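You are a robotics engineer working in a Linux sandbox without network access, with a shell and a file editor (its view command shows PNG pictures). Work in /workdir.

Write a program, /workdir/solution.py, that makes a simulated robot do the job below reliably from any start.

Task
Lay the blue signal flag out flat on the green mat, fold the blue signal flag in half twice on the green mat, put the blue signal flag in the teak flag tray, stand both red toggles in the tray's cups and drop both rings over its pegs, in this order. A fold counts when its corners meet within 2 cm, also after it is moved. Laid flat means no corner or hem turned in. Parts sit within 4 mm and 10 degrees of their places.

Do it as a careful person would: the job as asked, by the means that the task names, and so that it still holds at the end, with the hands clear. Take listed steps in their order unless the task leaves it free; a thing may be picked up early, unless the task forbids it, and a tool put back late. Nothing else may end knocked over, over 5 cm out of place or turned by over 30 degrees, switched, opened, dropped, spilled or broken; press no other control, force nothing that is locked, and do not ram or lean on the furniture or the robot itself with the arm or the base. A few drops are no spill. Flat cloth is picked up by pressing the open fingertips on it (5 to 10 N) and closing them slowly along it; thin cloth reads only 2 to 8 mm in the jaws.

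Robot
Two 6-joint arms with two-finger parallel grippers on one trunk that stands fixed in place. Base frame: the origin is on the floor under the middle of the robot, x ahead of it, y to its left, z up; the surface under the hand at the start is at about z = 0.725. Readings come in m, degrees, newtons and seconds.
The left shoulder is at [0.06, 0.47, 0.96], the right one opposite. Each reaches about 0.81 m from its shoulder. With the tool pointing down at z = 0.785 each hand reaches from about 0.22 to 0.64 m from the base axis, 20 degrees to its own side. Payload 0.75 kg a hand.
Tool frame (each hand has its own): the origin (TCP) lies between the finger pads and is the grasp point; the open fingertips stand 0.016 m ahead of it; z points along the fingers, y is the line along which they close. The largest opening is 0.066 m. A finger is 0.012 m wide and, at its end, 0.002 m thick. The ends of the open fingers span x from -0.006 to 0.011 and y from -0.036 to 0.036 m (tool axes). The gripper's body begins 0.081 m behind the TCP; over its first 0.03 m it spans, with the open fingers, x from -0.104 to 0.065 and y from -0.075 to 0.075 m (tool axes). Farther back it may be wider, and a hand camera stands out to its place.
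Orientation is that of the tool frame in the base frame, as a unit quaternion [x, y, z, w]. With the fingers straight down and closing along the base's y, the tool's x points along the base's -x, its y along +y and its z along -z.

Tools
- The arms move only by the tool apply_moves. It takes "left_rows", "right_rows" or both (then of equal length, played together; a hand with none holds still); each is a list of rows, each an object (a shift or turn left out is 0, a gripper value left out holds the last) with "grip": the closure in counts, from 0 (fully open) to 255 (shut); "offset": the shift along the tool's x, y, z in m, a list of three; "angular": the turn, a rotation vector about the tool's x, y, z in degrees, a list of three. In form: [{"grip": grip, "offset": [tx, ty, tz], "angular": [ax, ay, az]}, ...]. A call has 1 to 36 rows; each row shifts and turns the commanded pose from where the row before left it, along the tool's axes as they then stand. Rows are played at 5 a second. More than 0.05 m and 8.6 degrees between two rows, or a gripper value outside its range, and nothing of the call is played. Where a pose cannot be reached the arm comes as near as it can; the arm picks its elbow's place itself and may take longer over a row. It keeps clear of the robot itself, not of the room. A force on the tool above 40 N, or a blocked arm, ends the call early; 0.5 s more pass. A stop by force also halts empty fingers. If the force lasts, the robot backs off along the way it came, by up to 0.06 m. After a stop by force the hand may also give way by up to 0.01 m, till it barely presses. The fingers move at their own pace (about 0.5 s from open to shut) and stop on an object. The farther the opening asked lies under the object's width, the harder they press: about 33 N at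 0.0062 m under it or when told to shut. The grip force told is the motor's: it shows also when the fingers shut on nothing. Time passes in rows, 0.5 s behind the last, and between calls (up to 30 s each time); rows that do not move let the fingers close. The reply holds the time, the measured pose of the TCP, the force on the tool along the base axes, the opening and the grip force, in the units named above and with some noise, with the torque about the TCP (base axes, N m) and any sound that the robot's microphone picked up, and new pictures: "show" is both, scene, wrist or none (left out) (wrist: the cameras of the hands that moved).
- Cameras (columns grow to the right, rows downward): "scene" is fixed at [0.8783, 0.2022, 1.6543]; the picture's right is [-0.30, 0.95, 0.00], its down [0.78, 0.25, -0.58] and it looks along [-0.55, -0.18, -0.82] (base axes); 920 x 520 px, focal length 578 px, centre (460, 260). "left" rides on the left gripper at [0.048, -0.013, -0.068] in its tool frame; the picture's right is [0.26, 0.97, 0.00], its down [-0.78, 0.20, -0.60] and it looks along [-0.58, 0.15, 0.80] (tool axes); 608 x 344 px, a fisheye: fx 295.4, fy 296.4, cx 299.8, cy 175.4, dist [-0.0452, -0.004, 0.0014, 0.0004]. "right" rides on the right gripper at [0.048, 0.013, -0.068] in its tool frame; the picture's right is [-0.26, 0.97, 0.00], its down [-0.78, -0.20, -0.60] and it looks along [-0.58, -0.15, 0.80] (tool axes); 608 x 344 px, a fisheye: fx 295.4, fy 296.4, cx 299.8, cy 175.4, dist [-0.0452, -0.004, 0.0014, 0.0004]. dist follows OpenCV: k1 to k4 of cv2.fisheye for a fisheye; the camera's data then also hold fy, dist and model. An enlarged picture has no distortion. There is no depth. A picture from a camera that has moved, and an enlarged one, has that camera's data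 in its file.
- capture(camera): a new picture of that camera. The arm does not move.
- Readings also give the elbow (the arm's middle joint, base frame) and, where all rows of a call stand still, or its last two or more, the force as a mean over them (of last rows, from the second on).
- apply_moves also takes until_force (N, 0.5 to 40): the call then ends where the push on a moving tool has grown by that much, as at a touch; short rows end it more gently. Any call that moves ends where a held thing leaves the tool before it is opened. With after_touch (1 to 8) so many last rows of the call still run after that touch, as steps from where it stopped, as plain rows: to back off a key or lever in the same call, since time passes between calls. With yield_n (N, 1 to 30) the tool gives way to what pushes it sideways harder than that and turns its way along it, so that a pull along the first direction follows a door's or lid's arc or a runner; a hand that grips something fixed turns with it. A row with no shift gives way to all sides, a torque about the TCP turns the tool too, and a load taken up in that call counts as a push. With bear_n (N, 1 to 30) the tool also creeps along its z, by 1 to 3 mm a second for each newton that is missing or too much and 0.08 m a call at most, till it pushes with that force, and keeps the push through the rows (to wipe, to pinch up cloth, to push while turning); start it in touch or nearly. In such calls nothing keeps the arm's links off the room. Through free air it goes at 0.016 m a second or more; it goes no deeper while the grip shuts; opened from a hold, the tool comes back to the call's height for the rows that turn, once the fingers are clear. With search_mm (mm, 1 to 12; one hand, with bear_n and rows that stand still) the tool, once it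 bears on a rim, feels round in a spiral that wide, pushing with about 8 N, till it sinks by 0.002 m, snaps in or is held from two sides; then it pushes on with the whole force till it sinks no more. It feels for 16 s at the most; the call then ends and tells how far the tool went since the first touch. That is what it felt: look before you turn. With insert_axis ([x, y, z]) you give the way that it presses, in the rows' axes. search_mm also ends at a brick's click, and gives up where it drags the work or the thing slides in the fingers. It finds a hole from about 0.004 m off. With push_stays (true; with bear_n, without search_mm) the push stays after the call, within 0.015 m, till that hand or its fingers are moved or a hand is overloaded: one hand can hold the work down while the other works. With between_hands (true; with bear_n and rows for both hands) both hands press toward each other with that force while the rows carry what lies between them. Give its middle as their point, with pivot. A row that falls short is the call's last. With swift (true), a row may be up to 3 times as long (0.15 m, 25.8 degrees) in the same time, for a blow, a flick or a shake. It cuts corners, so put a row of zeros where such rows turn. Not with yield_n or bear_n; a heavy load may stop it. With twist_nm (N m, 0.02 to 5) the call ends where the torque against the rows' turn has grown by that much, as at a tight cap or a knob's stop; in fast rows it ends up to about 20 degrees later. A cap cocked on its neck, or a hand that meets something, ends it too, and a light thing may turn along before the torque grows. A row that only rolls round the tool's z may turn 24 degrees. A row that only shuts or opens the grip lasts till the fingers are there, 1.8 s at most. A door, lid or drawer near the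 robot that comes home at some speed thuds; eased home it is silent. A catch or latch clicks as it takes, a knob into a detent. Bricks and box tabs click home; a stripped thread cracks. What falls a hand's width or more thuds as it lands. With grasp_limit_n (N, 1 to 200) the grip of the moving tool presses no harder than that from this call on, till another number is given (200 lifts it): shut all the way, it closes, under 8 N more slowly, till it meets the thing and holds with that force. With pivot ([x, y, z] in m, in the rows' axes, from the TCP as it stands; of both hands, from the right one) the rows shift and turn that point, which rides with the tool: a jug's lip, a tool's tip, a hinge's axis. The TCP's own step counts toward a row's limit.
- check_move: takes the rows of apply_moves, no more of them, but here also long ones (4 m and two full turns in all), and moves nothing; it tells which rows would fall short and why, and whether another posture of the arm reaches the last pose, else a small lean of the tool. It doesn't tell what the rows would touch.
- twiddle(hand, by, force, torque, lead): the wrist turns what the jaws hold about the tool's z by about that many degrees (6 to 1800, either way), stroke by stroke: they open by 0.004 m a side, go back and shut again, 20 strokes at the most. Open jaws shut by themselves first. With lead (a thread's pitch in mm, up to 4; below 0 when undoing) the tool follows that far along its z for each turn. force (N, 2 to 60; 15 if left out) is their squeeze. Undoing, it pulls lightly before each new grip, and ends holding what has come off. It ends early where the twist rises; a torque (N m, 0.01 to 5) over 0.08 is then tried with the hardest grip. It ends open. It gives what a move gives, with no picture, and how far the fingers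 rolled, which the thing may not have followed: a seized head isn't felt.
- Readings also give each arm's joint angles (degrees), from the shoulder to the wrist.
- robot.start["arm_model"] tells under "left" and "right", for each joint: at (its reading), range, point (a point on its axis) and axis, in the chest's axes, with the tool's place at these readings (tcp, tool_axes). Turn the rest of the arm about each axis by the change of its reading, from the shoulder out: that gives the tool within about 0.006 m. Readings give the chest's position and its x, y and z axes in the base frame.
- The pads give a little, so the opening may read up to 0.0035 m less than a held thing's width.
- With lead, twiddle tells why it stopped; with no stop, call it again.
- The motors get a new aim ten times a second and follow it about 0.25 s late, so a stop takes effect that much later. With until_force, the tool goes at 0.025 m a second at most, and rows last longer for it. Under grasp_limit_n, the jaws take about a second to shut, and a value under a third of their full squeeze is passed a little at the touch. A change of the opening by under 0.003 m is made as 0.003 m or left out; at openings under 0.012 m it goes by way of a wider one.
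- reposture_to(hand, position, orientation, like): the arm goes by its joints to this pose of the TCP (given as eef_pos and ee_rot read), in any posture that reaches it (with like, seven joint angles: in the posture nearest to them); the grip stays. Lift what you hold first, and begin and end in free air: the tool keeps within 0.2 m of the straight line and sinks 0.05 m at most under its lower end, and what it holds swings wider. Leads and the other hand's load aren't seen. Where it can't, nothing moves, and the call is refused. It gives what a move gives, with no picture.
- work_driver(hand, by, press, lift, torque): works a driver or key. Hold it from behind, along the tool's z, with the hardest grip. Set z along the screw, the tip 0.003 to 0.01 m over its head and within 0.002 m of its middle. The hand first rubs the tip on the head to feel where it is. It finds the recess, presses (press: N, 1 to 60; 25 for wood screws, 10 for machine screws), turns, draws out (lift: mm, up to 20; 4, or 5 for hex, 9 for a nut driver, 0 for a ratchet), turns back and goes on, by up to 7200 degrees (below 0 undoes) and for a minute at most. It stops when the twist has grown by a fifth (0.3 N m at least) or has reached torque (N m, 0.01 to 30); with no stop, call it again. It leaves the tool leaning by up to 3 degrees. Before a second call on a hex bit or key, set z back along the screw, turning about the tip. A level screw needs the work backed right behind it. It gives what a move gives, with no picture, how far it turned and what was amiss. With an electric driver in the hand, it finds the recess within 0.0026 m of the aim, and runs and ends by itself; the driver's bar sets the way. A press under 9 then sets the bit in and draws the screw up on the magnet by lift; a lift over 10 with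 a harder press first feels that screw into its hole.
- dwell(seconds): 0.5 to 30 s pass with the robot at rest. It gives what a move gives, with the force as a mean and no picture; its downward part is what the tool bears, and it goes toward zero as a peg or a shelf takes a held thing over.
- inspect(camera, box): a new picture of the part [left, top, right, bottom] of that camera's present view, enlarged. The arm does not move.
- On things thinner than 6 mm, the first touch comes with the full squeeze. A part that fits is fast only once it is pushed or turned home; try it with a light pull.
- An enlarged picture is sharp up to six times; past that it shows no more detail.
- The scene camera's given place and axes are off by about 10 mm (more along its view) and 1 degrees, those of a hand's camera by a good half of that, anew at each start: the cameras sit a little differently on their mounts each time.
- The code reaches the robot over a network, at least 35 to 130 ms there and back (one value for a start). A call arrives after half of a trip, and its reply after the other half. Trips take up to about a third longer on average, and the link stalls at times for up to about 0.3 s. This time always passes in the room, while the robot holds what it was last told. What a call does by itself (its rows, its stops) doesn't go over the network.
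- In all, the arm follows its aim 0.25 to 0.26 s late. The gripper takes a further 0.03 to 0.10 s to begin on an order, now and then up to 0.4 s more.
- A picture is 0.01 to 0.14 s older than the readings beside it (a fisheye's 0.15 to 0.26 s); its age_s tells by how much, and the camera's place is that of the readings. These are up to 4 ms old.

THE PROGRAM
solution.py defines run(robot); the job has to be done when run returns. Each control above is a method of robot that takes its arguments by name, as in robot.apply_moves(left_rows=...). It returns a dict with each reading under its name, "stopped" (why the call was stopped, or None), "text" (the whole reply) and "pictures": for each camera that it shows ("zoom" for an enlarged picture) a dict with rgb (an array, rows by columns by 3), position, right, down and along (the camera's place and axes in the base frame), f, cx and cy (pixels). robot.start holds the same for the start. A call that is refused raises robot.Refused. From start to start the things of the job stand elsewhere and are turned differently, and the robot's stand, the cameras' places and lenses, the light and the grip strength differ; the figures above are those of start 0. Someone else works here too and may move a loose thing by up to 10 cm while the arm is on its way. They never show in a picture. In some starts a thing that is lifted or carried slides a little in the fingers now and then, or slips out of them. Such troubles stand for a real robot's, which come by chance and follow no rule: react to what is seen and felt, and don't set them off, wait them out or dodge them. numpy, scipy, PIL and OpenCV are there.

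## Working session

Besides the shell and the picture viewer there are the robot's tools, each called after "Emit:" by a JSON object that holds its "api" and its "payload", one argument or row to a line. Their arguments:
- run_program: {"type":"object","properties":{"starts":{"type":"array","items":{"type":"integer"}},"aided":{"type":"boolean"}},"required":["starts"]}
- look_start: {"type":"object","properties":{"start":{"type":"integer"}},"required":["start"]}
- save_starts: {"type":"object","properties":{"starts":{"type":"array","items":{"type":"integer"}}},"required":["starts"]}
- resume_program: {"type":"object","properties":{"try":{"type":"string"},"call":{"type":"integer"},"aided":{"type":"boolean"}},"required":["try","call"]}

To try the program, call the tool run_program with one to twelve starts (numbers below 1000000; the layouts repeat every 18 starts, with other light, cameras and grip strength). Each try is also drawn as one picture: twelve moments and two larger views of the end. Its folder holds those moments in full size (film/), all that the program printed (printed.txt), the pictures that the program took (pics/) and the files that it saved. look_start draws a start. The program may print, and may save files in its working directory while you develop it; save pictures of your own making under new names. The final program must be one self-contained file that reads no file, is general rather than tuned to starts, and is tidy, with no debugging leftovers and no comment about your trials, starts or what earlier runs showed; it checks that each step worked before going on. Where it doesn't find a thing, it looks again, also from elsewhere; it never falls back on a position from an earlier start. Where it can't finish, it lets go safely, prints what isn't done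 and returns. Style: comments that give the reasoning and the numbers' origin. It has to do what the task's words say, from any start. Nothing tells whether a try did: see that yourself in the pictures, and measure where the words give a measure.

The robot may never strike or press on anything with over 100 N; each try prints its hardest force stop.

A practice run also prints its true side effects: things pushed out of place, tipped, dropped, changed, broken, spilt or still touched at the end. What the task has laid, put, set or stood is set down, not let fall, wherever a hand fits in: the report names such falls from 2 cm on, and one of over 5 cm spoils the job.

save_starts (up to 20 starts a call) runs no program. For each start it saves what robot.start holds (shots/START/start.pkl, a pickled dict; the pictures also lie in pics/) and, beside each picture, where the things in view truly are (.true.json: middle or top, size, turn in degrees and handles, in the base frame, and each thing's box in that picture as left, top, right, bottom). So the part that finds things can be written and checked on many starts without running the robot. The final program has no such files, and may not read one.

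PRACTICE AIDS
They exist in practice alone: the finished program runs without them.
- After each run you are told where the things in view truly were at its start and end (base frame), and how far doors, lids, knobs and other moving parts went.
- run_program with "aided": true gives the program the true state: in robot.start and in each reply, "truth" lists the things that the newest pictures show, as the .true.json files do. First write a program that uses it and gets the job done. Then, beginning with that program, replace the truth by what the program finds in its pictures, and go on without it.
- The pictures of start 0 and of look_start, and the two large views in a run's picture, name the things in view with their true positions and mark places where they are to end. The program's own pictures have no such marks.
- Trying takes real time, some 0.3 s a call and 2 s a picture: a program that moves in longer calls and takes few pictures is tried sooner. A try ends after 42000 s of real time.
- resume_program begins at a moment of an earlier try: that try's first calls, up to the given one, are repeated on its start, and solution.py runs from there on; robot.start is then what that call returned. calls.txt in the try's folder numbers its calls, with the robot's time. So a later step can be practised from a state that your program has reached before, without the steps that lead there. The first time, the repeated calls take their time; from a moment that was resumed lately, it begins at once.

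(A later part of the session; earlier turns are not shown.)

```bash
cd /workdir; diff src_old5/65_fold.py src/65_fold.py; cat dev/e_ab.py; cat dev/e_flag.py dev/full.py; cat dev/devtools.py
```

```text
7c7,10
< FOLD_LINE = 0.33       # where the first fold is laid down: the hands stay clear of the platform
---
> # The near right and far left corners are creased and curl toward the flag's upper side. With the
> # near half laid on top, and then the left half, both curl downward and are pressed flat.
> FOLD_LINE = 0.48       # where the first fold is laid down: the hanging cloth clears the platform
> DOUBLED = 0.117        # the fold's roll takes up some cloth, so the open hems lie only this far from that line
37c40
<     """Double the flat flag, far hem on near hem. Tells whether the hands kept their hold."""
---
>     """Double the flat flag, near hem on far hem. Tells whether the hands kept their hold."""
43c46
<         spot = (near.point + far.point) / 2 + 0.016 * inward + 0.003 * along
---
>         spot = (near.point + far.point) / 2 + 0.016 * inward + 0.001 * along
53c56
<     height, start = (FLAG[0] - opening) / 2 + 0.03, FOLD_LINE + 0.258
---
>     height, start = (FLAG[0] - opening) / 2 + 0.03, FOLD_LINE - 0.258
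57c60
<                              tilted(attitude(-arm.side * 90, 5), -AHEAD, tilt)) for arm in arms}
---
>                              tilted(attitude(-arm.side * 90, 5), AHEAD, tilt)) for arm in arms}
69c72
<     swing(rig, by_arm([hands(FOLD_LINE + 0.03 + way, height, tilt) for way, height, tilt in FIRST_SWING]))
---
>     swing(rig, by_arm([hands(FOLD_LINE - 0.03 - way, height, tilt) for way, height, tilt in FIRST_SWING]))
76c79
<     expected = {rig.left: outline[3], rig.right: outline[2]}
---
>     expected = {rig.left: outline[0], rig.right: outline[1]}
90c93
<     aim = spot = (left + right) / 2 - 0.06 * heading(yaw) + 0.001 * LEFT
---
>     aim = spot = (left + right) / 2 + 0.06 * heading(yaw) + 0.001 * LEFT
103c106
<     pinch(rig, {arm: goal}, force, opening)
---
>     pinch(rig, {arm: goal}, force, opening, slowly=True)
114c117
<     end = np.array([mat.place[0] - 0.05, -0.05 if arm is rig.left else -0.15, TABLE])
---
>     end = np.array([mat.place[0] - 0.03, -0.05 if arm is rig.left else -0.15, TABLE])
141,142c144
<     # The roll of the fold takes up some cloth, so the open hems lie 117 mm beyond the fingers.
<     outline = corners_from([at([FOLD_LINE + 0.049, place[1]] + way[:2] * [0.068, FLAG[1] / 2], TABLE)
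---
>     outline = corners_from([at([FOLD_LINE - DOUBLED + 0.068, place[1]] + way[:2] * [0.068, FLAG[1] / 2], TABLE)
144c146
<     arm = rig.right if mat.place[1] < 0.02 else rig.left
---
>     arm = rig.right if place[1] < 0 else rig.left
152c154
<                 join_corners(rig, arm, cloth, heading(50), TABLE, anyway=True)
---
>                 join_corners(rig, arm, cloth, heading(130), TABLE, anyway=True)
157c159
<             spread(rig, survey, [FOLD_LINE - 0.019, place[1]], 0.08)
---
>             spread(rig, survey, [FOLD_LINE - DOUBLED, place[1]], 0.055)
240c242
<             tips = np.vstack([tips, tips[np.argmax(tips @ np.cross(UP, way))] - 0.01 * AHEAD])
---
>             tips = np.vstack([tips, tips[np.argmin(tips @ np.cross(UP, way))] + 0.01 * AHEAD])
287c289
<             return join_corners(rig, arm, cloth, heading(tray.yaw + 50), TABLE + Tray.FLOOR)
---
>             return join_corners(rig, arm, cloth, heading(tray.yaw + 130), TABLE + Tray.FLOOR)
STARTS=[235,236,237,239,241,243,244,245,246,248,249,251]
SW={ # pre (ahead of the start), start height, start tilt, rows
 'now':(0,0.158,25,[(0.113,0.112,22),(0.032,0.052,16),(0.006,0.025,9),(0.0,0.014,6)]),
 'fastlo':(0,0.150,25,[(0.099,0.09,22),(0.015,0.036,14),(0,0.016,6)]),
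 'back8':(0.10,0.158,25,[(0.228,0.158,25),(0.113,0.10,22),(0.032,0.046,16),(0,0.016,6)]),
 'back1':(0.06,0.158,25,[(0.228,0.158,25),(0.099,0.10,22),(0.015,0.042,14),(0,0.016,6)]),
 'tilt':(0,0.150,45,[(0.099,0.09,42),(0.015,0.036,26),(0,0.016,10)]),
 'medlo':(0,0.140,25,[(0.128,0.082,22),(0.04,0.036,16),(0,0.016,6)]),
}
def fold1(rig,corners,place,k):
    arms, opening, force, goals = rig.arms, 0.044, 9.0, {}
    for arm, near, far in zip(arms, corners, corners[::-1]):
        along = unit(far.point - near.point)
        inward = -arm.side * np.cross(UP, along)
        spot = (near.point + far.point) / 2 + 0.016 * inward + (0.001 if arm is rig.right else -0.002) * along
        goals[arm] = tips_at(spot, leaning(arm, [spot + UP * 0.04], bearing(inward), 5))
    rig.travel(lifted(goals, 0.04), 0.05, jaws={arm: opening for arm in arms})
    press(rig, goals, force, {arm: opening for arm in arms}, 0.006)
    dbg('aim', rig, goals)
    pinch(rig, goals, force, opening)
    dbg('pinched', rig)
    taken = {arm: arm.pose for arm in arms}
    span = min(np.linalg.norm(tips_of(taken[rig.left]) - tips_of(taken[rig.right])) + 0.003, FLAG[1] - 0.034)
    start = FOLD_LINE - 0.258
    def hands(x, height, tilt):
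        return {arm: tips_at([x, place[1] + arm.side * span / 2, TABLE + height], tilted(attitude(-arm.side * 90, 5), AHEAD, tilt)) for arm in arms}
    def by_arm(steps): return {arm: [step[arm] for step in steps] for arm in arms}
    take_up(rig, arms); names=list(SW)
    for j in range(9):
        name=names[(k+j)%6]; pre,h,t0,rows=SW[name]
        x = np.mean([tips_of(a.pose)[0] for a in arms])
        first=lifted(taken,0.03) if j==0 else hands(x-0.02,0.05,0)
        rig.move(by_arm([first, hands(0.40, 0.16, 0), hands(start+pre, h, t0)]), 0.14, rest=3)
        if not has_cloth(arms): raise Trouble('lost')
        swing(rig, by_arm([hands(FOLD_LINE - 0.03 - way, height, tilt) for way, height, tilt in rows]))
        rig.move(hands(FOLD_LINE, 0.006, -22), 0.06, show='wrist'); pairs(rig,name); C=true_corners(rig)
        if j>=5 and (C is None or max(np.linalg.norm((C[0]-C[3])[:2]),np.linalg.norm((C[1]-C[2])[:2]))<0.016): break
    release(rig, hands(FOLD_LINE, 0.006, -22)); pairs(rig,'FOLD1')

def viewer(rig,arm,goal,hem):
    o=rig.other(arm); best=None
    for yaw in (25,30,35,40,45,50,60):
        for d in (0.10,0.12,0.14):
            for lean in (15,25,5):
                b=-o.side*yaw; T=tips_at(hem-heading(b)*d+UP*0.012,attitude(b,lean))
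                if platform_gap(T)>0.008 and min(hand_gap(T,shifted(goal,UP*h)) for h in (0,0.03,0.06))>0.015 and o.stretch(T)<REACH and o.posture(T) is not None:
                    return T
def steps(a,b): return list(np.arange(a,b-1e-4,-0.0033)[1:])
def closing(rig,arm,goal,force,a,b):
    s=steps(a,max(b,0.012)); st=[list(x) for x in np.array_split(s,max(1,round(len(s)/4)))]+([[0,0,0]] if b==0 else [])
    stroke(rig,{arm:goal},force,{arm:st})
def again(rig,arm,goal,force,side):
    rig.run({arm:[arm.joints]*2},push={arm:-UP}); p=tips_of(arm.pose); T=tips_at(p,goal[:3,:3])
    rig.move({arm:shifted(T,UP*0.009)},0.04); rig.hold([arm],3,jaws={arm:0.065}); side('re'); shape(rig,'re')
    rig.move({arm:T},0.03,free=False); bear(rig,[arm],force); stroke(rig,{arm:goal},force,{arm:[[0.065]]})
    log('   again',mm(tips_of(arm.pose)-p))
PV=['base','two0','hard','two35','soft','wiggle']
def trial(rig,mat,arm,name):
    C=fresh(rig); other=rig.other(arm); left,right=at(C[0],TABLE),at(C[1],TABLE)
    opening,force,yaw=0.065,{'hard':17.0,'soft':5.5}.get(name,10.0),bearing(left-right)-90
    hem=(left+right)/2; spot=hem+0.06*heading(yaw)+0.001*LEFT
    goal=tips_at(spot,leaning(arm,[spot+UP*0.05],yaw)); V=viewer(rig,arm,goal,hem)
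    rig.travel({arm:shifted(goal,UP*0.05),other:resting_place(other)},0.07,jaws={arm:opening,other:JAW})
    press(rig,{arm:goal},force,{arm:opening},0.012); dbg('aim2',rig,arm,goal)
    log("   viewer",None if V is None else (mm(tips_of(V)),round(bearing(-V[:3,0]))))
    if V is not None: rig.travel({other:V},0.05,rest=2)
    v=rig.look(other)
    def side(tag): dbg('keep',rig,f'{name}_{tag}_',rig.close_up(other,v,box_corners(hem-[0,0.055,0.003],hem+[0.01,0.055,0.07])))
    stroke(rig,{arm:goal},force,{arm:[[opening]]})
    if name=='two0':
        closing(rig,arm,goal,force,0.065,0); side('first'); log('   first',arm.width); again(rig,arm,goal,force,side)
    if name=='two35':
        closing(rig,arm,goal,force,0.065,0.035); side('first'); again(rig,arm,goal,force,side)
    if name=='wiggle':
        stroke(rig,{arm:goal},force,{arm:[[.058,.05,.056],[.046,.038,.046],[.038,.03,.038],[.03,.025]]}); side('mid')
        stroke(rig,{arm:goal},force,{arm:[[.02,.028,.02],[.012,.02,.012],[0,0,0]]})
    else:
        closing(rig,arm,goal,force,0.065,0.025); side('mid'); closing(rig,arm,goal,force,0.025,0)
    side('shut'); shape(rig,'pinched'); take_up(rig,[arm]); w=arm.width; T=arm.pose
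    rig.move({arm:shifted(T,UP*0.03)},0.08,rest=1); side('up')
    log('TRIAL',name,round(w*1000,1),round(arm.width*1000,1))
    rig.travel({other:resting_place(other)},0.07)
    return T
@guarded
def run(robot):
    rig,mat=begin(robot); k=STARTS.index(START) if START in STARTS else 0
    keeper=TrayKeeper(rig); retire(rig,rig.arms); place=choose_place(rig,mat)
    keeper.find(); keeper.make_room(0.32, place[1] - FLAG[1] / 2 - 0.012)
    fold1(rig,lay_flat(rig,mat,place),place,k)
    outline = corners_from([at([FOLD_LINE - DOUBLED + 0.068, place[1]] + way[:2] * [0.068, FLAG[1] / 2], TABLE) for way in DIAGONALS])
    arm = rig.right if place[1] < 0 else rig.left
    for j in range(4):
        for _ in range(2):
            C=fresh(rig)
            if abs(np.linalg.norm(C[0]-C[1])-FLAG[1])<0.016: break
            survey = Survey(rig, mat, outline)
            if survey.corners: spread(rig, survey, [FOLD_LINE - DOUBLED, place[1]], 0.055)
            pairs(rig,'spread')
        T=trial(rig,mat,arm,PV[(k+j+3*(k//6))%6])
        if j==3: break
        rig.move({arm:shifted(T,UP*0.01)},0.08); rig.hold([arm],2,jaws={arm:0.05}); rig.move({arm:shifted(T,UP*0.09)},0.12)
    for h in (0.12,0.19):
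        rig.move({arm:shifted(T,UP*h)},0.15,rest=1); shape(rig,f'h{h}')
@guarded
def run(robot):
    rig,mat=begin(robot)
    keeper=TrayKeeper(rig)
    middle=fold_flag(rig,mat,keeper)
    stow_flag(rig,keeper,middle)
    shape(rig,'STOWED')
run=guarded(run)
import pickle, os, time, traceback
np.set_printoptions(suppress=True,linewidth=200,precision=4)
_f=open("log.txt","w")
def log(*a):
    _f.write(" ".join(str(i) for i in a)+"\n"); _f.flush()
def thing(r,name): return [t for t in r.get('truth',[]) if t['name']==name]
def logflag(rig,tag=''):
    f=thing(rig.reply,'blue signal flag')
    if f: f=f[0]; log('   flag',tag,f['own_corners'],'open',f['lies_open'],'top',f['top_z'])
    return f
def logarm(rig,tag,goals=None):
    for a in goals or rig.arms:
        log(f"{tag:9s}{a.name[0]} t{rig.reply['t']:.1f} tip",tips_of(a.pose).round(4),'err',((tips_of(a.pose)-tips_of(goals[a]))*1000).round(1) if goals else '','F',a.force,'w',a.width,rig.reply[a.name+'_grasp_force'],rig.reply['stopped'] or '')
def save_cal(rig,mat,name='cal.pkl'):
    pickle.dump(dict(bal=[c.balance for c in [rig.scene]+rig.arms],mat=mat.place,scene=rig.scene.mount,arms={a.name:(a.offsets,a.mount,a.command,a.grip) for a in rig.arms}),open(name,'wb'))
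def load_cal(rig,name,cmd=False):
    d=pickle.load(open(name,'rb')); rig.scene.mount=d['scene']
    for c,b in zip([rig.scene]+rig.arms,d['bal']): c.balance=b
    for a in rig.arms:
        a.offsets,a.mount=d['arms'][a.name][:2]
        if cmd: a.command,a.grip=d['arms'][a.name][2:]
    return Mat(*d['mat'])

_n=[0]
def snap(rig,tag,c=(0.42,0.02),half=0.26,z=TABLE):
    P=rig.scene_view.pixels(np.array([[c[0]+a*half*0.8,c[1]+b*half,z] for a in(-1,1) for b in(-1,1)]))
    v=rig.look(rig.scene,np.r_[np.maximum(P.min(0),0),np.minimum(P.max(0),[919,519])])
    keep(v,tag); return v
def keep(v,tag):
    _n[0]+=1; cv2.imwrite(f's{_n[0]:02d}_{tag}.jpg',np.clip(v.rgb[...,::-1],0,255).astype(np.uint8))
START=int(os.getcwd().split('start')[-1].split('_')[0])
VIEWS=[]; DEV=dict(off=np.zeros(2))
def pack(v): return dict(rgb=np.clip(v.rgb,0,255).astype(np.uint8),focal=v.focal,centre=v.centre,dist=v.dist,pose=v.pose,who=v.owner.name,tool=getattr(v.owner,'pose',None),width=getattr(v.owner,'width',None))
def mm(x): return (np.asarray(x)*1000).round().astype(int).tolist()
def truth(rig,name='blue signal flag'):
    if rig.reply.get('truth'): DEV['truth']=rig.reply['truth']
    return [t for t in DEV.get('truth',[]) if t['name']==name]
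def true_corners(rig):
    f=truth(rig); return np.array(f[0]['own_corners'])+np.r_[DEV['off'],0] if f else None
def dbg(kind,*a):
    if kind=='log': return log('  ',*a)
    if kind=='reach':
        e=np.linalg.norm(tips_of(a[0].chain(a[2])[0])-tips_of(a[1]))
        if e>0.002: log('   UNREACHED',a[0].name,mm(e),mm(tips_of(a[1])),np.degrees(a[2]).round())
        return
    rig=a[0]; t=f"t{rig.reply['t']:.0f}"
    if kind=='state':
        C=true_corners(rig); s=''
        if C is not None:
            f=truth(rig)[0]; D=np.linalg.norm(C[:,None]-C,axis=2)*1000
            s=f"C {mm(C-UP*TABLE)} d03 {D[0,3]:.0f} d12 {D[1,2]:.0f} MAX {D.max():.0f} open {f['lies_open']} top {f['top_z']}".replace(', ',',')
        log(f"S {a[1]:8s}",t,*[f"{x.name[0]}{mm(tips_of(x.pose)-UP*TABLE)}w{x.width*1000:.1f}".replace(', ',',') for x in a[2]],s,(rig.reply['stopped'] or '')[:50])
    elif kind=='stroke': log('     stroke',*[f"{x.name[0]} {np.degrees(np.arcsin(x.pose[2,1])-a[2][x]):.2f} z{(tips_of(x.pose)[2]-TABLE)*1000:.1f} F{x.force[2]:.0f} w{x.width*1000:.1f} |" for x in a[1]],(rig.reply['stopped'] or '')[:50])
    elif kind=='keep':
        truth(rig)
        for v in a[2:]: keep(v,a[1]+v.owner.name[0]); VIEWS.append((a[1],pack(v),DEV.get('truth'),DEV['off']))
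    elif kind=='zoom': dbg('keep',rig,a[1],rig.look(a[2],(120,0,480,220)))
    elif kind=='wrist': dbg('keep',rig,a[1],rig.look(a[2]))
    elif kind=='corners':
        C=true_corners(rig)
        log('   V',a[1],*[None if c is None else mm((c.point-(0 if C is None else C[i]))[:2]) for i,c in enumerate(a[2])])
    elif kind=='upper':
        C=true_corners(rig); arm,c,g=a[1:]; i=0 if c.inward[1]<0 else 1
        log('   V upper',arm.name[0],None if g is None else mm(g),'' if C is None else f"true {mm([(C[3-i]-c.point)@c.along,(C[3-i]-c.point)@c.inward])} corner err {mm((c.point-C[i])[:2])}")
    elif kind=='tray':
        T=truth(rig,'teak flag tray'); log('   V tray',t,mm(a[1].place[:2]),round(a[1].yaw,1),'' if not T else f"err {mm(a[1].place[:2]-T[0]['centre'][:2]-DEV['off'])} {a[1].yaw-T[0]['yaw']-90:.1f}")
    elif kind=='arm': x=a[2]; log(f"   A {a[1]:8s}",t,x.name[0],((tips_of(x.pose)-UP*TABLE)*1000).round(1),f"w{x.width*1000:.1f}",'F',x.force,(rig.reply['stopped'] or '')[:60],*a[3:])
    elif kind=='goal': x=a[2]; log(f"   G {a[1]:8s}",t,x.name[0],'off',((tips_of(x.pose)-tips_of(a[3]))*1000).round(1),'rot',round(np.degrees(np.linalg.norm(rotvec(x.pose[:3,:3].T@a[3][:3,:3]))),1),'F',x.force,(rig.reply['stopped'] or '')[:60])
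    elif kind=='part':
        dbg('keep',rig,a[1],a[3]); p=a[2]; T=truth(rig,'flag toggle')+truth(rig,'halyard ring'); s=''
        if p and T:
            q=min(T,key=lambda q:np.linalg.norm(q['centre']-p.centre)); s=f"err {((p.centre-q['centre']-np.r_[DEV['off'],0])*1000).round(1)} {q['name'][-6:]} tilt {q['tilt']}"
        log('   P',a[1],t,*([p.NAME,mm(p.centre-TABLE*UP),f'tilt {p.tilt:.0f}'] if p else ['NONE']),s)
    elif kind in globals(): globals()[kind](*a)
def begin(robot):
    """fresh start or resumed try"""
    path=f'/workdir/dev/cal/{START}.pkl'
    if robot.start['t']>1:
        s0=pickle.load(open('/workdir/shots/0/start.pkl','rb'))
        for k in ('arm_model','chest axes','chest position'): robot.start.setdefault(k,s0[k])
    rig=Rig(robot)
    if os.path.exists(path) and (robot.start['t']>1 or DEV.get('cached',True)):
        mat=load_cal(rig,path)
        for x in rig.arms: x.grip=255*(1-x.width/JAW)
    else:
        mat=calibrate(rig); save_cal(rig,mat)
    import json
    T=json.load(open(f'/workdir/shots/{START%18}/pics/000_scene.true.json'))['things']
    DEV['off']=mat.place[:2]-[t for t in T if t['name']=='green mat'][0]['top'][:2]
    return rig,mat
def guarded(f):
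    def run(robot):
        try: f(robot)
        except Trouble as e: log('TROUBLE',e); print('TROUBLE',e)
        except Exception: log(traceback.format_exc()); print('CRASH')
        finally: pickle.dump(VIEWS,open('views.pkl','wb'))
    return run
def fresh(rig):
    if not rig.reply.get('truth'):
        r=rig.robot.capture(camera='scene')
        if r.get('truth'): DEV['truth']=r['truth']
    return true_corners(rig)
def aim(rig,goals): log('   aim',*[f"{a.name[0]}{((tips_of(a.pose)-tips_of(T))*1000).round(1)}" for a,T in goals.items()])
def pinched(rig):
    C=fresh(rig)
    if C is not None: log('PINCH',*[f"{a.name[0]} w{a.width*1000:.1f} d {mm([tips_of(a.pose)[0]-C[i,0], C[3-i,0]-tips_of(a.pose)[0]])}" for i,a in enumerate(rig.arms)])
def aim2(rig,arm,T):
    C=true_corners(rig); log('   aim2',arm.name[0],((tips_of(arm.pose)-tips_of(T))*1000).round(1),round(wrapped(bearing(arm.pose[:3,1])-bearing(T[:3,1])),1),*([] if C is None else ['vs truth y',mm(tips_of(arm.pose)[1]-C[:,1].mean()),'yaw',round(wrapped(bearing(arm.pose[:3,1])-bearing(C[0]+C[3]-C[1]-C[2])),1)]))
def pairs(rig, tag):
    C=fresh(rig)
    if C is None: return
    f = truth(rig)[0]
    log(f"P {tag:7s} t{rig.reply['t']:.0f} L short/in/z", mm([C[0,0]-C[3,0], C[0,1]-C[3,1]]), mm(C[[0,3],2]-TABLE), 'R', mm([C[1,0]-C[2,0], C[2,1]-C[1,1]]), mm(C[[1,2],2]-TABLE), 'at', mm(C[0,:2]), mm(C[1,:2]), f['lies_open'], f['top_z'])
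def shape(rig, tag):
    C=fresh(rig)
    if C is None: return
    f = truth(rig)[0]; D = np.linalg.norm(C[:, None] - C, axis=2) * 1000; H=np.linalg.norm((C[:, None] - C)[...,:2], axis=2) * 1000; m = C.mean(0) * [1, 1, 0] + TABLE * UP
    log(f"Q {tag:7s} t{rig.reply['t']:.0f} MAX {D.max():.0f} H {H.max():.0f} at {mm(m[:2])} {mm(C - m)} top {f['top_z']}".replace(', ', ','), *[f"w{a.width*1000:.1f}" for a in rig.arms], (rig.reply['stopped'] or '')[:60])
ORDER=[216,217,218,219,220,221,222,223,224,228,230,232]
def grip(rig,arms): log('   grip',*[f"{a.name[0]} w{a.width*1000:.1f} {rig.reply[a.name+'_grasp_force']}" for a in arms])
def tips(rig,near,found):
    C=true_corners(rig)
    if found is None: return log('   tips NONE near',mm(near[:2]))
    T,u=found; m=T.mean(0) if C is None else C.mean(0)
    log('   tips',mm((T-m)[:,:2]),'spread',mm(np.linalg.norm(T[:,None]-T,axis=2).max()),'way',round(bearing(u)),'near off',mm((near-m)[:2]),'' if C is None else f"true {mm((C-m)[:,:2])}")
def calibrated(rig,mat):
    import json
    T=json.load(open(f'/workdir/shots/{START%18}/pics/000_scene.true.json'))['things']
    DEV['off']=mat.place[:2]-[t for t in T if t['name']=='green mat'][0]['top'][:2]
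    save_cal(rig,mat); log('CAL',rig.reply['t'],'mat',mm(mat.place[:2]),'off',mm(DEV['off']))
```

```bash
cd /workdir; cat src/50_tray.py src/70_parts.py src/90_run.py; diff src_old5/60_flag.py src/60_flag.py
```

```text
# ---------------------------------------------------------------- moving the tray

def resting_place(arm):
    """Out of the other hand's way and out of the scene camera's view of the mat."""
    return tips_at([0.29, arm.side * 0.36, TABLE + 0.16], attitude(0, 0))


def retire(rig, arms):
    away = {arm: resting_place(arm) for arm in arms
            if np.linalg.norm((arm.pose - resting_place(arm))[:3, 3]) > 0.02}
    if away:
        rig.travel(away)


def lookout(arm, target, distance, yaw, lean=0.0):
    """The pose from which the hand camera sees the target just clear of the fingertips."""
    sight = unit([-0.30, arm.side * 0.12, 0.95])
    for tilt in range(0, 40, 3):
        R = tilted(attitude(yaw, lean), -heading(arm.outward(target)), tilt)
        T = frame(R, target - R @ (sight * distance + [0.048, -arm.side * 0.013, -0.068]))
        if arm.stretch(T) < REACH - 0.02:
            break
    return T


class TrayKeeper:
    """Knows where the tray is, slides it aside for the work and brings it back afterwards."""

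    def __init__(self, rig):
        self.rig, self.tray = rig, None
        self.moved = np.zeros(3)       # by the robot; what others do to it is theirs to answer for

    def find(self, closely=True):
        """Look for the tray afresh, and refine what the scene camera shows by the right hand's."""
        rig, arm = self.rig, self.rig.right
        scene = rig.look(rig.scene)
        tray = rough_tray(scene) or self.tray
        if tray is None or closely:
            places = [(0.4, -0.33), (0.4, -0.45)] if tray is None else [tray.world([-0.03, 0, 0])] * 2
            for place, yaw in zip(places, (0, 60)):
                view = rig.peer({arm: lookout(arm, at(place, TABLE), 0.3, yaw, -5)}, jaws={arm: JAW})[arm]
                dbg('keep', rig, 'tray', view)
                guesses = filter(None, (tray, self.tray, rough_tray(view)))
                found = next(filter(None, (guess.seen(views) for guess in guesses
                                           for views in ([scene, view], [view]))), None)
                if found:
                    break
            else:
                raise Trouble("the tray is not to be found")
            tray = found
        self.tray = tray
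        dbg('tray', rig, tray)
        return tray

    def slide(self, change):
        """Take the tray by its right wall and change its place (x, y, turn) by so much."""
        rig, arm = self.rig, self.rig.right
        for _ in range(3):
            before = self.tray
            grasps = [tips_at(tray.world([0.02, -0.122, 0.016]), attitude(tray.yaw))
                      for tray in (before, Tray(before.place + change))]
            rig.travel({arm: shifted(grasps[0], UP * 0.03)}, jaws={arm: 0.03})
            rig.move({arm: grasps[0]}, 0.06)
            rig.hold([arm], 3, jaws={arm: 0})
            dbg('arm', rig, 'wall', arm)
            # The wall is 6 mm thick.
            if arm.width > 0.002:
                rig.move({arm: grasps[1]}, 0.07)
            dbg('arm', rig, 'slid', arm)
            rig.hold([arm], 2, jaws={arm: 0.024})
            self.tray = Tray(before.place + change)
            done = self.find().place - before.place
            self.moved, change = self.moved + done, change - done
            if np.linalg.norm(change[:2]) < 0.018 and abs(change[2]) < np.radians(12):
                return
        raise Trouble("the tray does not slide as it should")

    def make_room(self, near, right):
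        """Clear the flag's place, given by its near and right hems, and the way to the pegs."""
        corners = self.tray.world(Tray.BODY)
        rim = np.linspace(corners[:, None], corners[None], 12).reshape(-1, 3)
        # Beside the near corners the tilted right hand needs 75 mm, elsewhere 30 mm do.
        gaps = np.where(rim[:, 0] < near + 0.13, 0.075, 0.03)
        aside = min(0.0, np.min(right - gaps - rim[:, 1]))
        # Over a peg the hand camera has to stay 25 mm clear of the robot's platform.
        sockets = self.tray.world(np.vstack([Tray.CUPS, Tray.PEGS]))
        ahead = max(0.0, PLATFORM[0] + 0.088 - sockets[:, 0].min())
        if np.hypot(ahead, aside) > 0.008:
            self.slide(np.array([ahead, aside - 0.005 * (aside < 0), 0.0]))

    def put_back(self):
        if np.linalg.norm(self.moved[:2]) > 0.025 or abs(self.moved[2]) > np.radians(15):
            self.find()
            self.slide(-self.moved)
# ---------------------------------------------------------------- stowing toggles and rings

# Only the left hand reaches the loose parts and only the right one the tray, so
# each part is passed on by this place on the mat.
HANDOVER = np.array([0.31, 0.0, TABLE])
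# A lying toggle is taken along the first bearing with the fingers leaning back, and stood
# up along the second with them leaning forward: the hand stays 28 mm off the table both times.
LYING_YAW, LYING_LEAN, RAISING_YAW = -45, -35, 120


def nimble(arm, T):
    return arm.stretch(T) < REACH and platform_gap(T) > 0.012 and arm.posture(T) is not None


def standing(held, yaw, bottom):
    """The tool pose that stands a held part, given in tool axes, upright on this point."""
    R = attitude(yaw)
    R = turn(unit(np.cross(R @ held.axis, -UP)) * np.radians(held.tilt)) @ R
    return frame(R, bottom + UP * held.HALF - R @ held.centre)


class PartMover:
    """Finds the toggles and rings and brings them to their cups and pegs."""

    def __init__(self, rig, keeper):
        self.rig, self.keeper = rig, keeper
        self.filled, self.misses, self.last = [], 0, None

    def arm_for(self, point):
        """The arm that works at this place; the other one gets out of its way."""
        arm = self.rig.right if point[1] < 0.04 else self.rig.left
        retire(self.rig, [self.rig.other(arm)])
        return arm

    def guesses(self, kind):
        """Places where such a part may be: where it just was, then by the scene camera, then by the hands'."""
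        rig, half = self.rig, np.array([0.19, 0.22])
        if self.last is not None:
            yield kind(self.last)
        retire(rig, rig.arms)
        scene = rig.look(rig.scene)
        # The mat comes first, so that the hand-over place is free for the next part.
        for middle in ([0.4, 0.0], [0.4, 0.38], [0.4, -0.38]):
            view = rig.close_up(rig.scene, scene, box_corners(at(middle - half, TABLE), at(middle + half, TABLE)))
            dbg('keep', rig, 'zone', view)
            yield from kind.candidates(view, middle, half)
        for y, x in itertools.product((0.32, 0.54, 0.08, -0.16, -0.4), (0.32, 0.52)):
            arm = self.arm_for([x, y])
            view = rig.peer({arm: lookout(arm, at([x, y], TABLE), 0.26, arm.outward([x, y]))}, jaws={arm: JAW})[arm]
            dbg('keep', rig, 'sweep', view)
            yield from kind.candidates(view, [x, y], 0.15)

    def is_loose(self, part):
        return all(np.linalg.norm((part.centre - self.keeper.tray.world(socket))[:2]) > 0.022
                   for socket in self.filled)

    def examine(self, guess):
        """The part near this guess from close by, with the picture that shows it; or None."""
        rig, arm = self.rig, self.arm_for(guess.centre)
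        pose = lookout(arm, guess.centre, 0.19, arm.outward(guess.centre))
        if arm.posture(pose) is None or platform_gap(pose) < 0.012:
            return None
        view = rig.peer({arm: pose}, jaws={arm: JAW})[arm]
        dbg('keep', rig, 'look', view)
        for rough in list(filter(self.is_loose, guess.candidates(view, guess.centre, 0.05)))[:2]:
            zoom = rig.close_up(arm, view, box_corners(rough.centre - 0.03, rough.centre + 0.03))
            part = rough.fitted(zoom)
            dbg('part', rig, 'lookz', part, zoom)
            if part:
                return part, zoom
        return None

    def search(self, kind):
        for _ in range(2):
            for guess in filter(self.is_loose, self.guesses(kind)):
                found = self.examine(guess)
                if found:
                    return found
        raise Trouble(f"a {kind.NAME} is not to be found")

    def grasps(self, arm, part, view):
        """Tool poses that take the part across its level diameter, the best first."""
        ways = []
        if part.tilt < 12:
            # The fingertips need free ground, which shows no edges.
            plan = Plan(view, part.centre, 0.03, part.centre[2] + part.GRIP, 0.0005)
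            clutter = np.linalg.norm(slopes(plan.rgb, 1.5), axis=(2, 3))
            for turned in range(-120, 121, 20):
                R = attitude(arm.outward(part.centre) + turned)
                x, y = np.moveaxis(np.abs((plan.points - part.centre) @ R[:, :2]), -1, 0)
                cost = clutter[(x < 0.008) & (np.abs(y - part.WIDTH / 2 - 0.007) < 0.005)].mean()
                # The hand leans only where it has to: away from the platform, or toward a far part.
                ways += [(cost + 1e-4 * abs(turned) + 2e-3 * abs(lean), R @ turn([0, -np.radians(lean), 0]), part.GRIP)
                         for lean in (0, -7, 7, -14, 14, -21, 21)]
        else:
            for yaw, sign in ((bearing(part.axis), -1), (bearing(-part.axis), 1)):
                turned = abs(wrapped(yaw - arm.outward(part.centre))) / 180
                ways.append((2 + turned, attitude(yaw), 0.0))
                if part.tilt < 45:
                    ways.append((turned, attitude(yaw, sign * min(part.tilt, 33)), part.GRIP))
                elif np.linalg.norm(part.centre - HANDOVER) < 0.05 and abs(wrapped(yaw - LYING_YAW)) < 25:
                    ways.append((0, attitude(yaw, LYING_LEAN), -sign * part.GRIP))
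        # The middle of the pads lies 2.5 mm toward the camera from the tool's axis.
        poses = [tips_at(part.centre + shift * part.axis + R @ [-0.0025, 0, part.BITE], R)
                 for _, R, shift in sorted(ways, key=lambda way: way[0])]
        return list(itertools.islice((T for T in poses if nimble(arm, T)), 8))

    def grips(self, arm, part):
        """Whether the jaws read this part's width, less the 1.5 mm that the pads give."""
        return abs(arm.width + 0.0015 - part.WIDTH) < 0.003

    def pick(self, arm, part, view):
        """Take the part; returns it in tool axes, or None with the hand open and clear."""
        rig, grasps = self.rig, self.grasps(arm, part, view)
        if not grasps:
            raise Trouble(f"a {part.NAME} lies out of reach")
        # After a miss the hand comes another way, and opens less so that it fits into a gap.
        grasp, opening = grasps[2 * (self.misses // 2) % len(grasps)], part.WIDTH + (0.015, 0.008)[self.misses % 2]
        view = rig.peer({arm: shifted(grasp, -0.04 * grasp[:3, 2])}, 0.06, jaws={arm: opening})[arm]
        zoom = rig.close_up(arm, view, part.surround(0.008))
        fresh = part.fitted(zoom, known=True)
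        dbg('part', rig, 'hoverz', fresh, zoom)
        if fresh is None:
            return None
        grasp = shifted(grasp, fresh.centre - part.centre)
        rig.home_in({arm: grasp}, (0.02, 0.009, 0.0))
        dbg('goal', rig, 'grasp', arm, grasp)
        if tips_of(arm.pose)[2] < tips_of(grasp)[2] + 0.003:
            rig.hold([arm], 3, jaws={arm: 0})
            dbg('arm', rig, 'shut', arm)
            if self.grips(arm, part):
                self.misses = 0
                return fresh.moved(inverse(arm.pose))
        self.misses += 1
        self.let_go(arm, opening)
        return None

    def let_go(self, arm, opening):
        self.rig.hold([arm], 2, jaws={arm: opening})
        self.rig.move({arm: [shifted(arm.pose, UP * h) for h in (0.012, 0.045)]}, 0.08)

    def carry(self, arm, held, pose, clearance):
        """Bring the held part to a pose with its bottom so high, and measure it in the jaws there.

        Returns it and the camera's picture; a part that has slipped out is None.
        """
        rig = self.rig
        below = tips_of(arm.pose)[2] - held.moved(arm.pose).points()[:, 2].min()
        view = rig.peer({arm: pose}, clearance + max(below, 0.0 if held.tilt < 30 else 0.02))[arm]
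        fresh = None
        if self.grips(arm, held):
            part = held.moved(arm.pose)
            zoom = rig.close_up(arm, view, part.surround(0.008))
            fresh = part.fitted(zoom, known=True) or part
            dbg('part', rig, 'heldz', fresh, zoom)
        dbg('arm', rig, 'carried', arm)
        return fresh and fresh.moved(inverse(arm.pose)), view

    def set_down(self, arm, held):
        """Stand the held part on the hand-over place, or lay it there if it is held crosswise."""
        def goal():
            if held.tilt < 25:
                return standing(held, arm.outward(HANDOVER), HANDOVER)
            if arm is self.rig.right and held.RED and held.tilt < 65 and abs(bearing(held.axis)) < 20:
                return standing(held, RAISING_YAW, HANDOVER)
            R = attitude(LYING_YAW)
            return frame(R, HANDOVER - at(R @ held.centre, (held.points() @ R[2]).min()))
        opening, self.last = held.WIDTH + 0.012, HANDOVER + UP * held.HALF
        held, _ = self.carry(arm, held, shifted(goal(), UP * 0.025), 0.032)
        if held and not self.rig.reply["stopped"]:
            self.rig.home_in({arm: goal()}, (0.014, 0.006, 0.0005))
            dbg('goal', self.rig, 'down', arm, goal())
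        self.let_go(arm, opening)

    def enter(self, held, mouth):
        """Lower the held part from the pose at its socket's mouth to its seat; tells whether it went in."""
        rig, arm = self.rig, self.rig.right
        for _ in range(3):
            rig.move({arm: shifted(mouth, UP * 0.018)}, 0.1)
            rig.home_in({arm: mouth}, (0.011, 0.006, 0.0015))
            dbg('goal', rig, 'mouth', arm, mouth)
            if np.linalg.norm((arm.pose - mouth)[:2, 3]) < held.PLAY:
                break
        for depth in (0.0035, 0.007):
            rig.move({arm: shifted(mouth, -UP * depth)}, 0.04, free=False)
            dbg('goal', rig, 'in', arm, mouth)
            if arm.force[2] > 8:
                rig.move({arm: shifted(mouth, UP * 0.012)}, 0.06)
                return False
        bottom = held.moved(arm.pose).centre[2] - held.HALF
        rig.move({arm: shifted(arm.pose, UP * (TABLE + held.SEAT - bottom))}, 0.04)
        dbg('goal', rig, 'seat', arm, mouth)
        return True

    def insert(self, held, socket):
        """Put the part that the right hand holds into its cup or over its peg, or else set it down."""
        rig, arm, tray = self.rig, self.rig.right, self.keeper.tray
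        expected, ahead, opening = tray.world(socket), heading(tray.yaw), held.WIDTH + 0.009
        # What is measured is least sure along the camera's view, so further attempts aim to either side.
        for shift in (0.0, -0.0013, 0.0013):
            # The part waits 22 mm beyond the socket, where it does not hide it.
            hover = standing(held, tray.yaw, at(expected + 0.022 * ahead, TABLE + held.CARRY))
            held, view = self.carry(arm, held, hover, held.CARRY)
            if held is None:
                break
            zoom = rig.close_up(arm, view, box_corners(expected - 0.022, expected + 0.022))
            top = held.SOCKET(expected).fitted(zoom)
            dbg('keep', rig, 'socketz', zoom)
            dbg('log', 'socket off', top and mm(top.centre - expected), 'held', mm(held.centre), round(held.tilt))
            if top is None or held.tilt > 15:
                return self.set_down(arm, held)
            if self.enter(held, standing(held, tray.yaw, top.centre + shift * ahead)):
                break
        else:
            return self.set_down(arm, held)
        self.let_go(arm, opening)

    def bring(self, kind, socket):
        """Take one loose part, by way of the hand-over place, to this socket."""
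        for _ in range(10):
            part, view = self.search(kind)
            arm, self.last = self.arm_for(part.centre), part.centre
            held = self.pick(arm, part, view)
            if held and arm is self.rig.right and held.tilt < 15:
                self.last = None
                return self.insert(held, socket)
            if held:
                self.set_down(arm, held)

    def vacant(self, kind, sockets):
        """Those of the sockets that hold no such part within 4 mm and 10 degrees, by a fresh look."""
        rig, arm = self.rig, self.arm_for(HANDOVER)
        tray, vacant, self.filled = self.keeper.find(), [], []
        view = rig.peer({arm: lookout(arm, tray.world(sockets).mean(0), 0.19, tray.yaw)})[arm]
        for socket in sockets:
            seat = kind(at(tray.world(socket), TABLE + Tray.SEATS + kind.HALF))
            zoom = rig.close_up(arm, view, seat.surround(0.012))
            part = seat.fitted(zoom, known=True)
            dbg('part', rig, 'seatz', part, zoom)
            # A part that is not in its place stands at least 21 mm beside it or 13 mm too high.
            if part and part.tilt < 10 and np.all(np.abs(part.centre - seat.centre) < [0.012, 0.012, 0.008]):
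                self.filled.append(socket)
            else:
                vacant.append(socket)
        return vacant

    def stow(self, kind, sockets):
        for _ in range(8):
            vacant = self.vacant(kind, sockets)
            if not vacant:
                return
            self.keeper.make_room(HANDOVER[0], HANDOVER[1] - 0.06)
            self.bring(kind, vacant[0])
        raise Trouble(f"a {kind.NAME} does not go into its place")
# ---------------------------------------------------------------- the job

STEPS = ["lay the flag flat and fold it twice", "put the flag in the tray", "stand the toggles in the cups",
         "drop the rings over the pegs", "slide the tray back to its place"]


def job(rig):
    """Do the steps in their order; yields after each one that has been seen to hold."""
    mat, keeper = calibrate(rig), TrayKeeper(rig)
    dbg('calibrated', rig, mat)
    mover, places = PartMover(rig, keeper), [(Toggle, Tray.CUPS), (Ring, Tray.PEGS)]
    middle = fold_flag(rig, mat, keeper)
    yield
    stow_flag(rig, keeper, middle)
    dbg('shape', rig, 'STOWED')
    yield
    for kind, sockets in places:
        mover.stow(kind, sockets)
        yield
    keeper.put_back()
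    # The parts are looked at once more after that ride, and put right if need be.
    for kind, sockets in places:
        mover.stow(kind, sockets)
    keeper.put_back()
    dbg('shape', rig, 'END')
    yield


def let_go_safely(rig):
    """Lower whatever a hand still holds until it touches, open, and take both hands clear."""
    for arm in rig.arms:
        if arm.grip > 250 and arm.width > 0.0006:
            down = at(tips_of(arm.pose), TABLE + 0.003) - tips_of(arm.pose)
            rig.move({arm: shifted(arm.pose, down)}, 0.05, free=False, until_force=8)
            rig.hold([arm], 2, jaws={arm: min(arm.width + 0.012, JAW)})
    retire(rig, rig.arms)


def run(robot):
    rig, undone = Rig(robot), list(STEPS)
    try:
        for _ in job(rig):
            undone.pop(0)
    except (Trouble, robot.Refused) as trouble:
        print(f"Stopped: {trouble}.")
    print("Not done: " + "; ".join(undone) + "." if undone else "All done.")
    let_go_safely(rig)
12,13c12,14
<     # Both hands reach best near the robot's middle line.
<     middle = min(np.clip(0.0, mat.place[1] - room, mat.place[1] + room), clutter - FLAG[1] / 2)
---
>     # Both hands reach best near the robot's middle line, but one of them has to reach the flag's middle.
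>     best = 0.03 if mat.place[1] > 0.02 else -0.03
>     middle = min(np.clip(best, mat.place[1] - room, mat.place[1] + room), clutter - FLAG[1] / 2)
```

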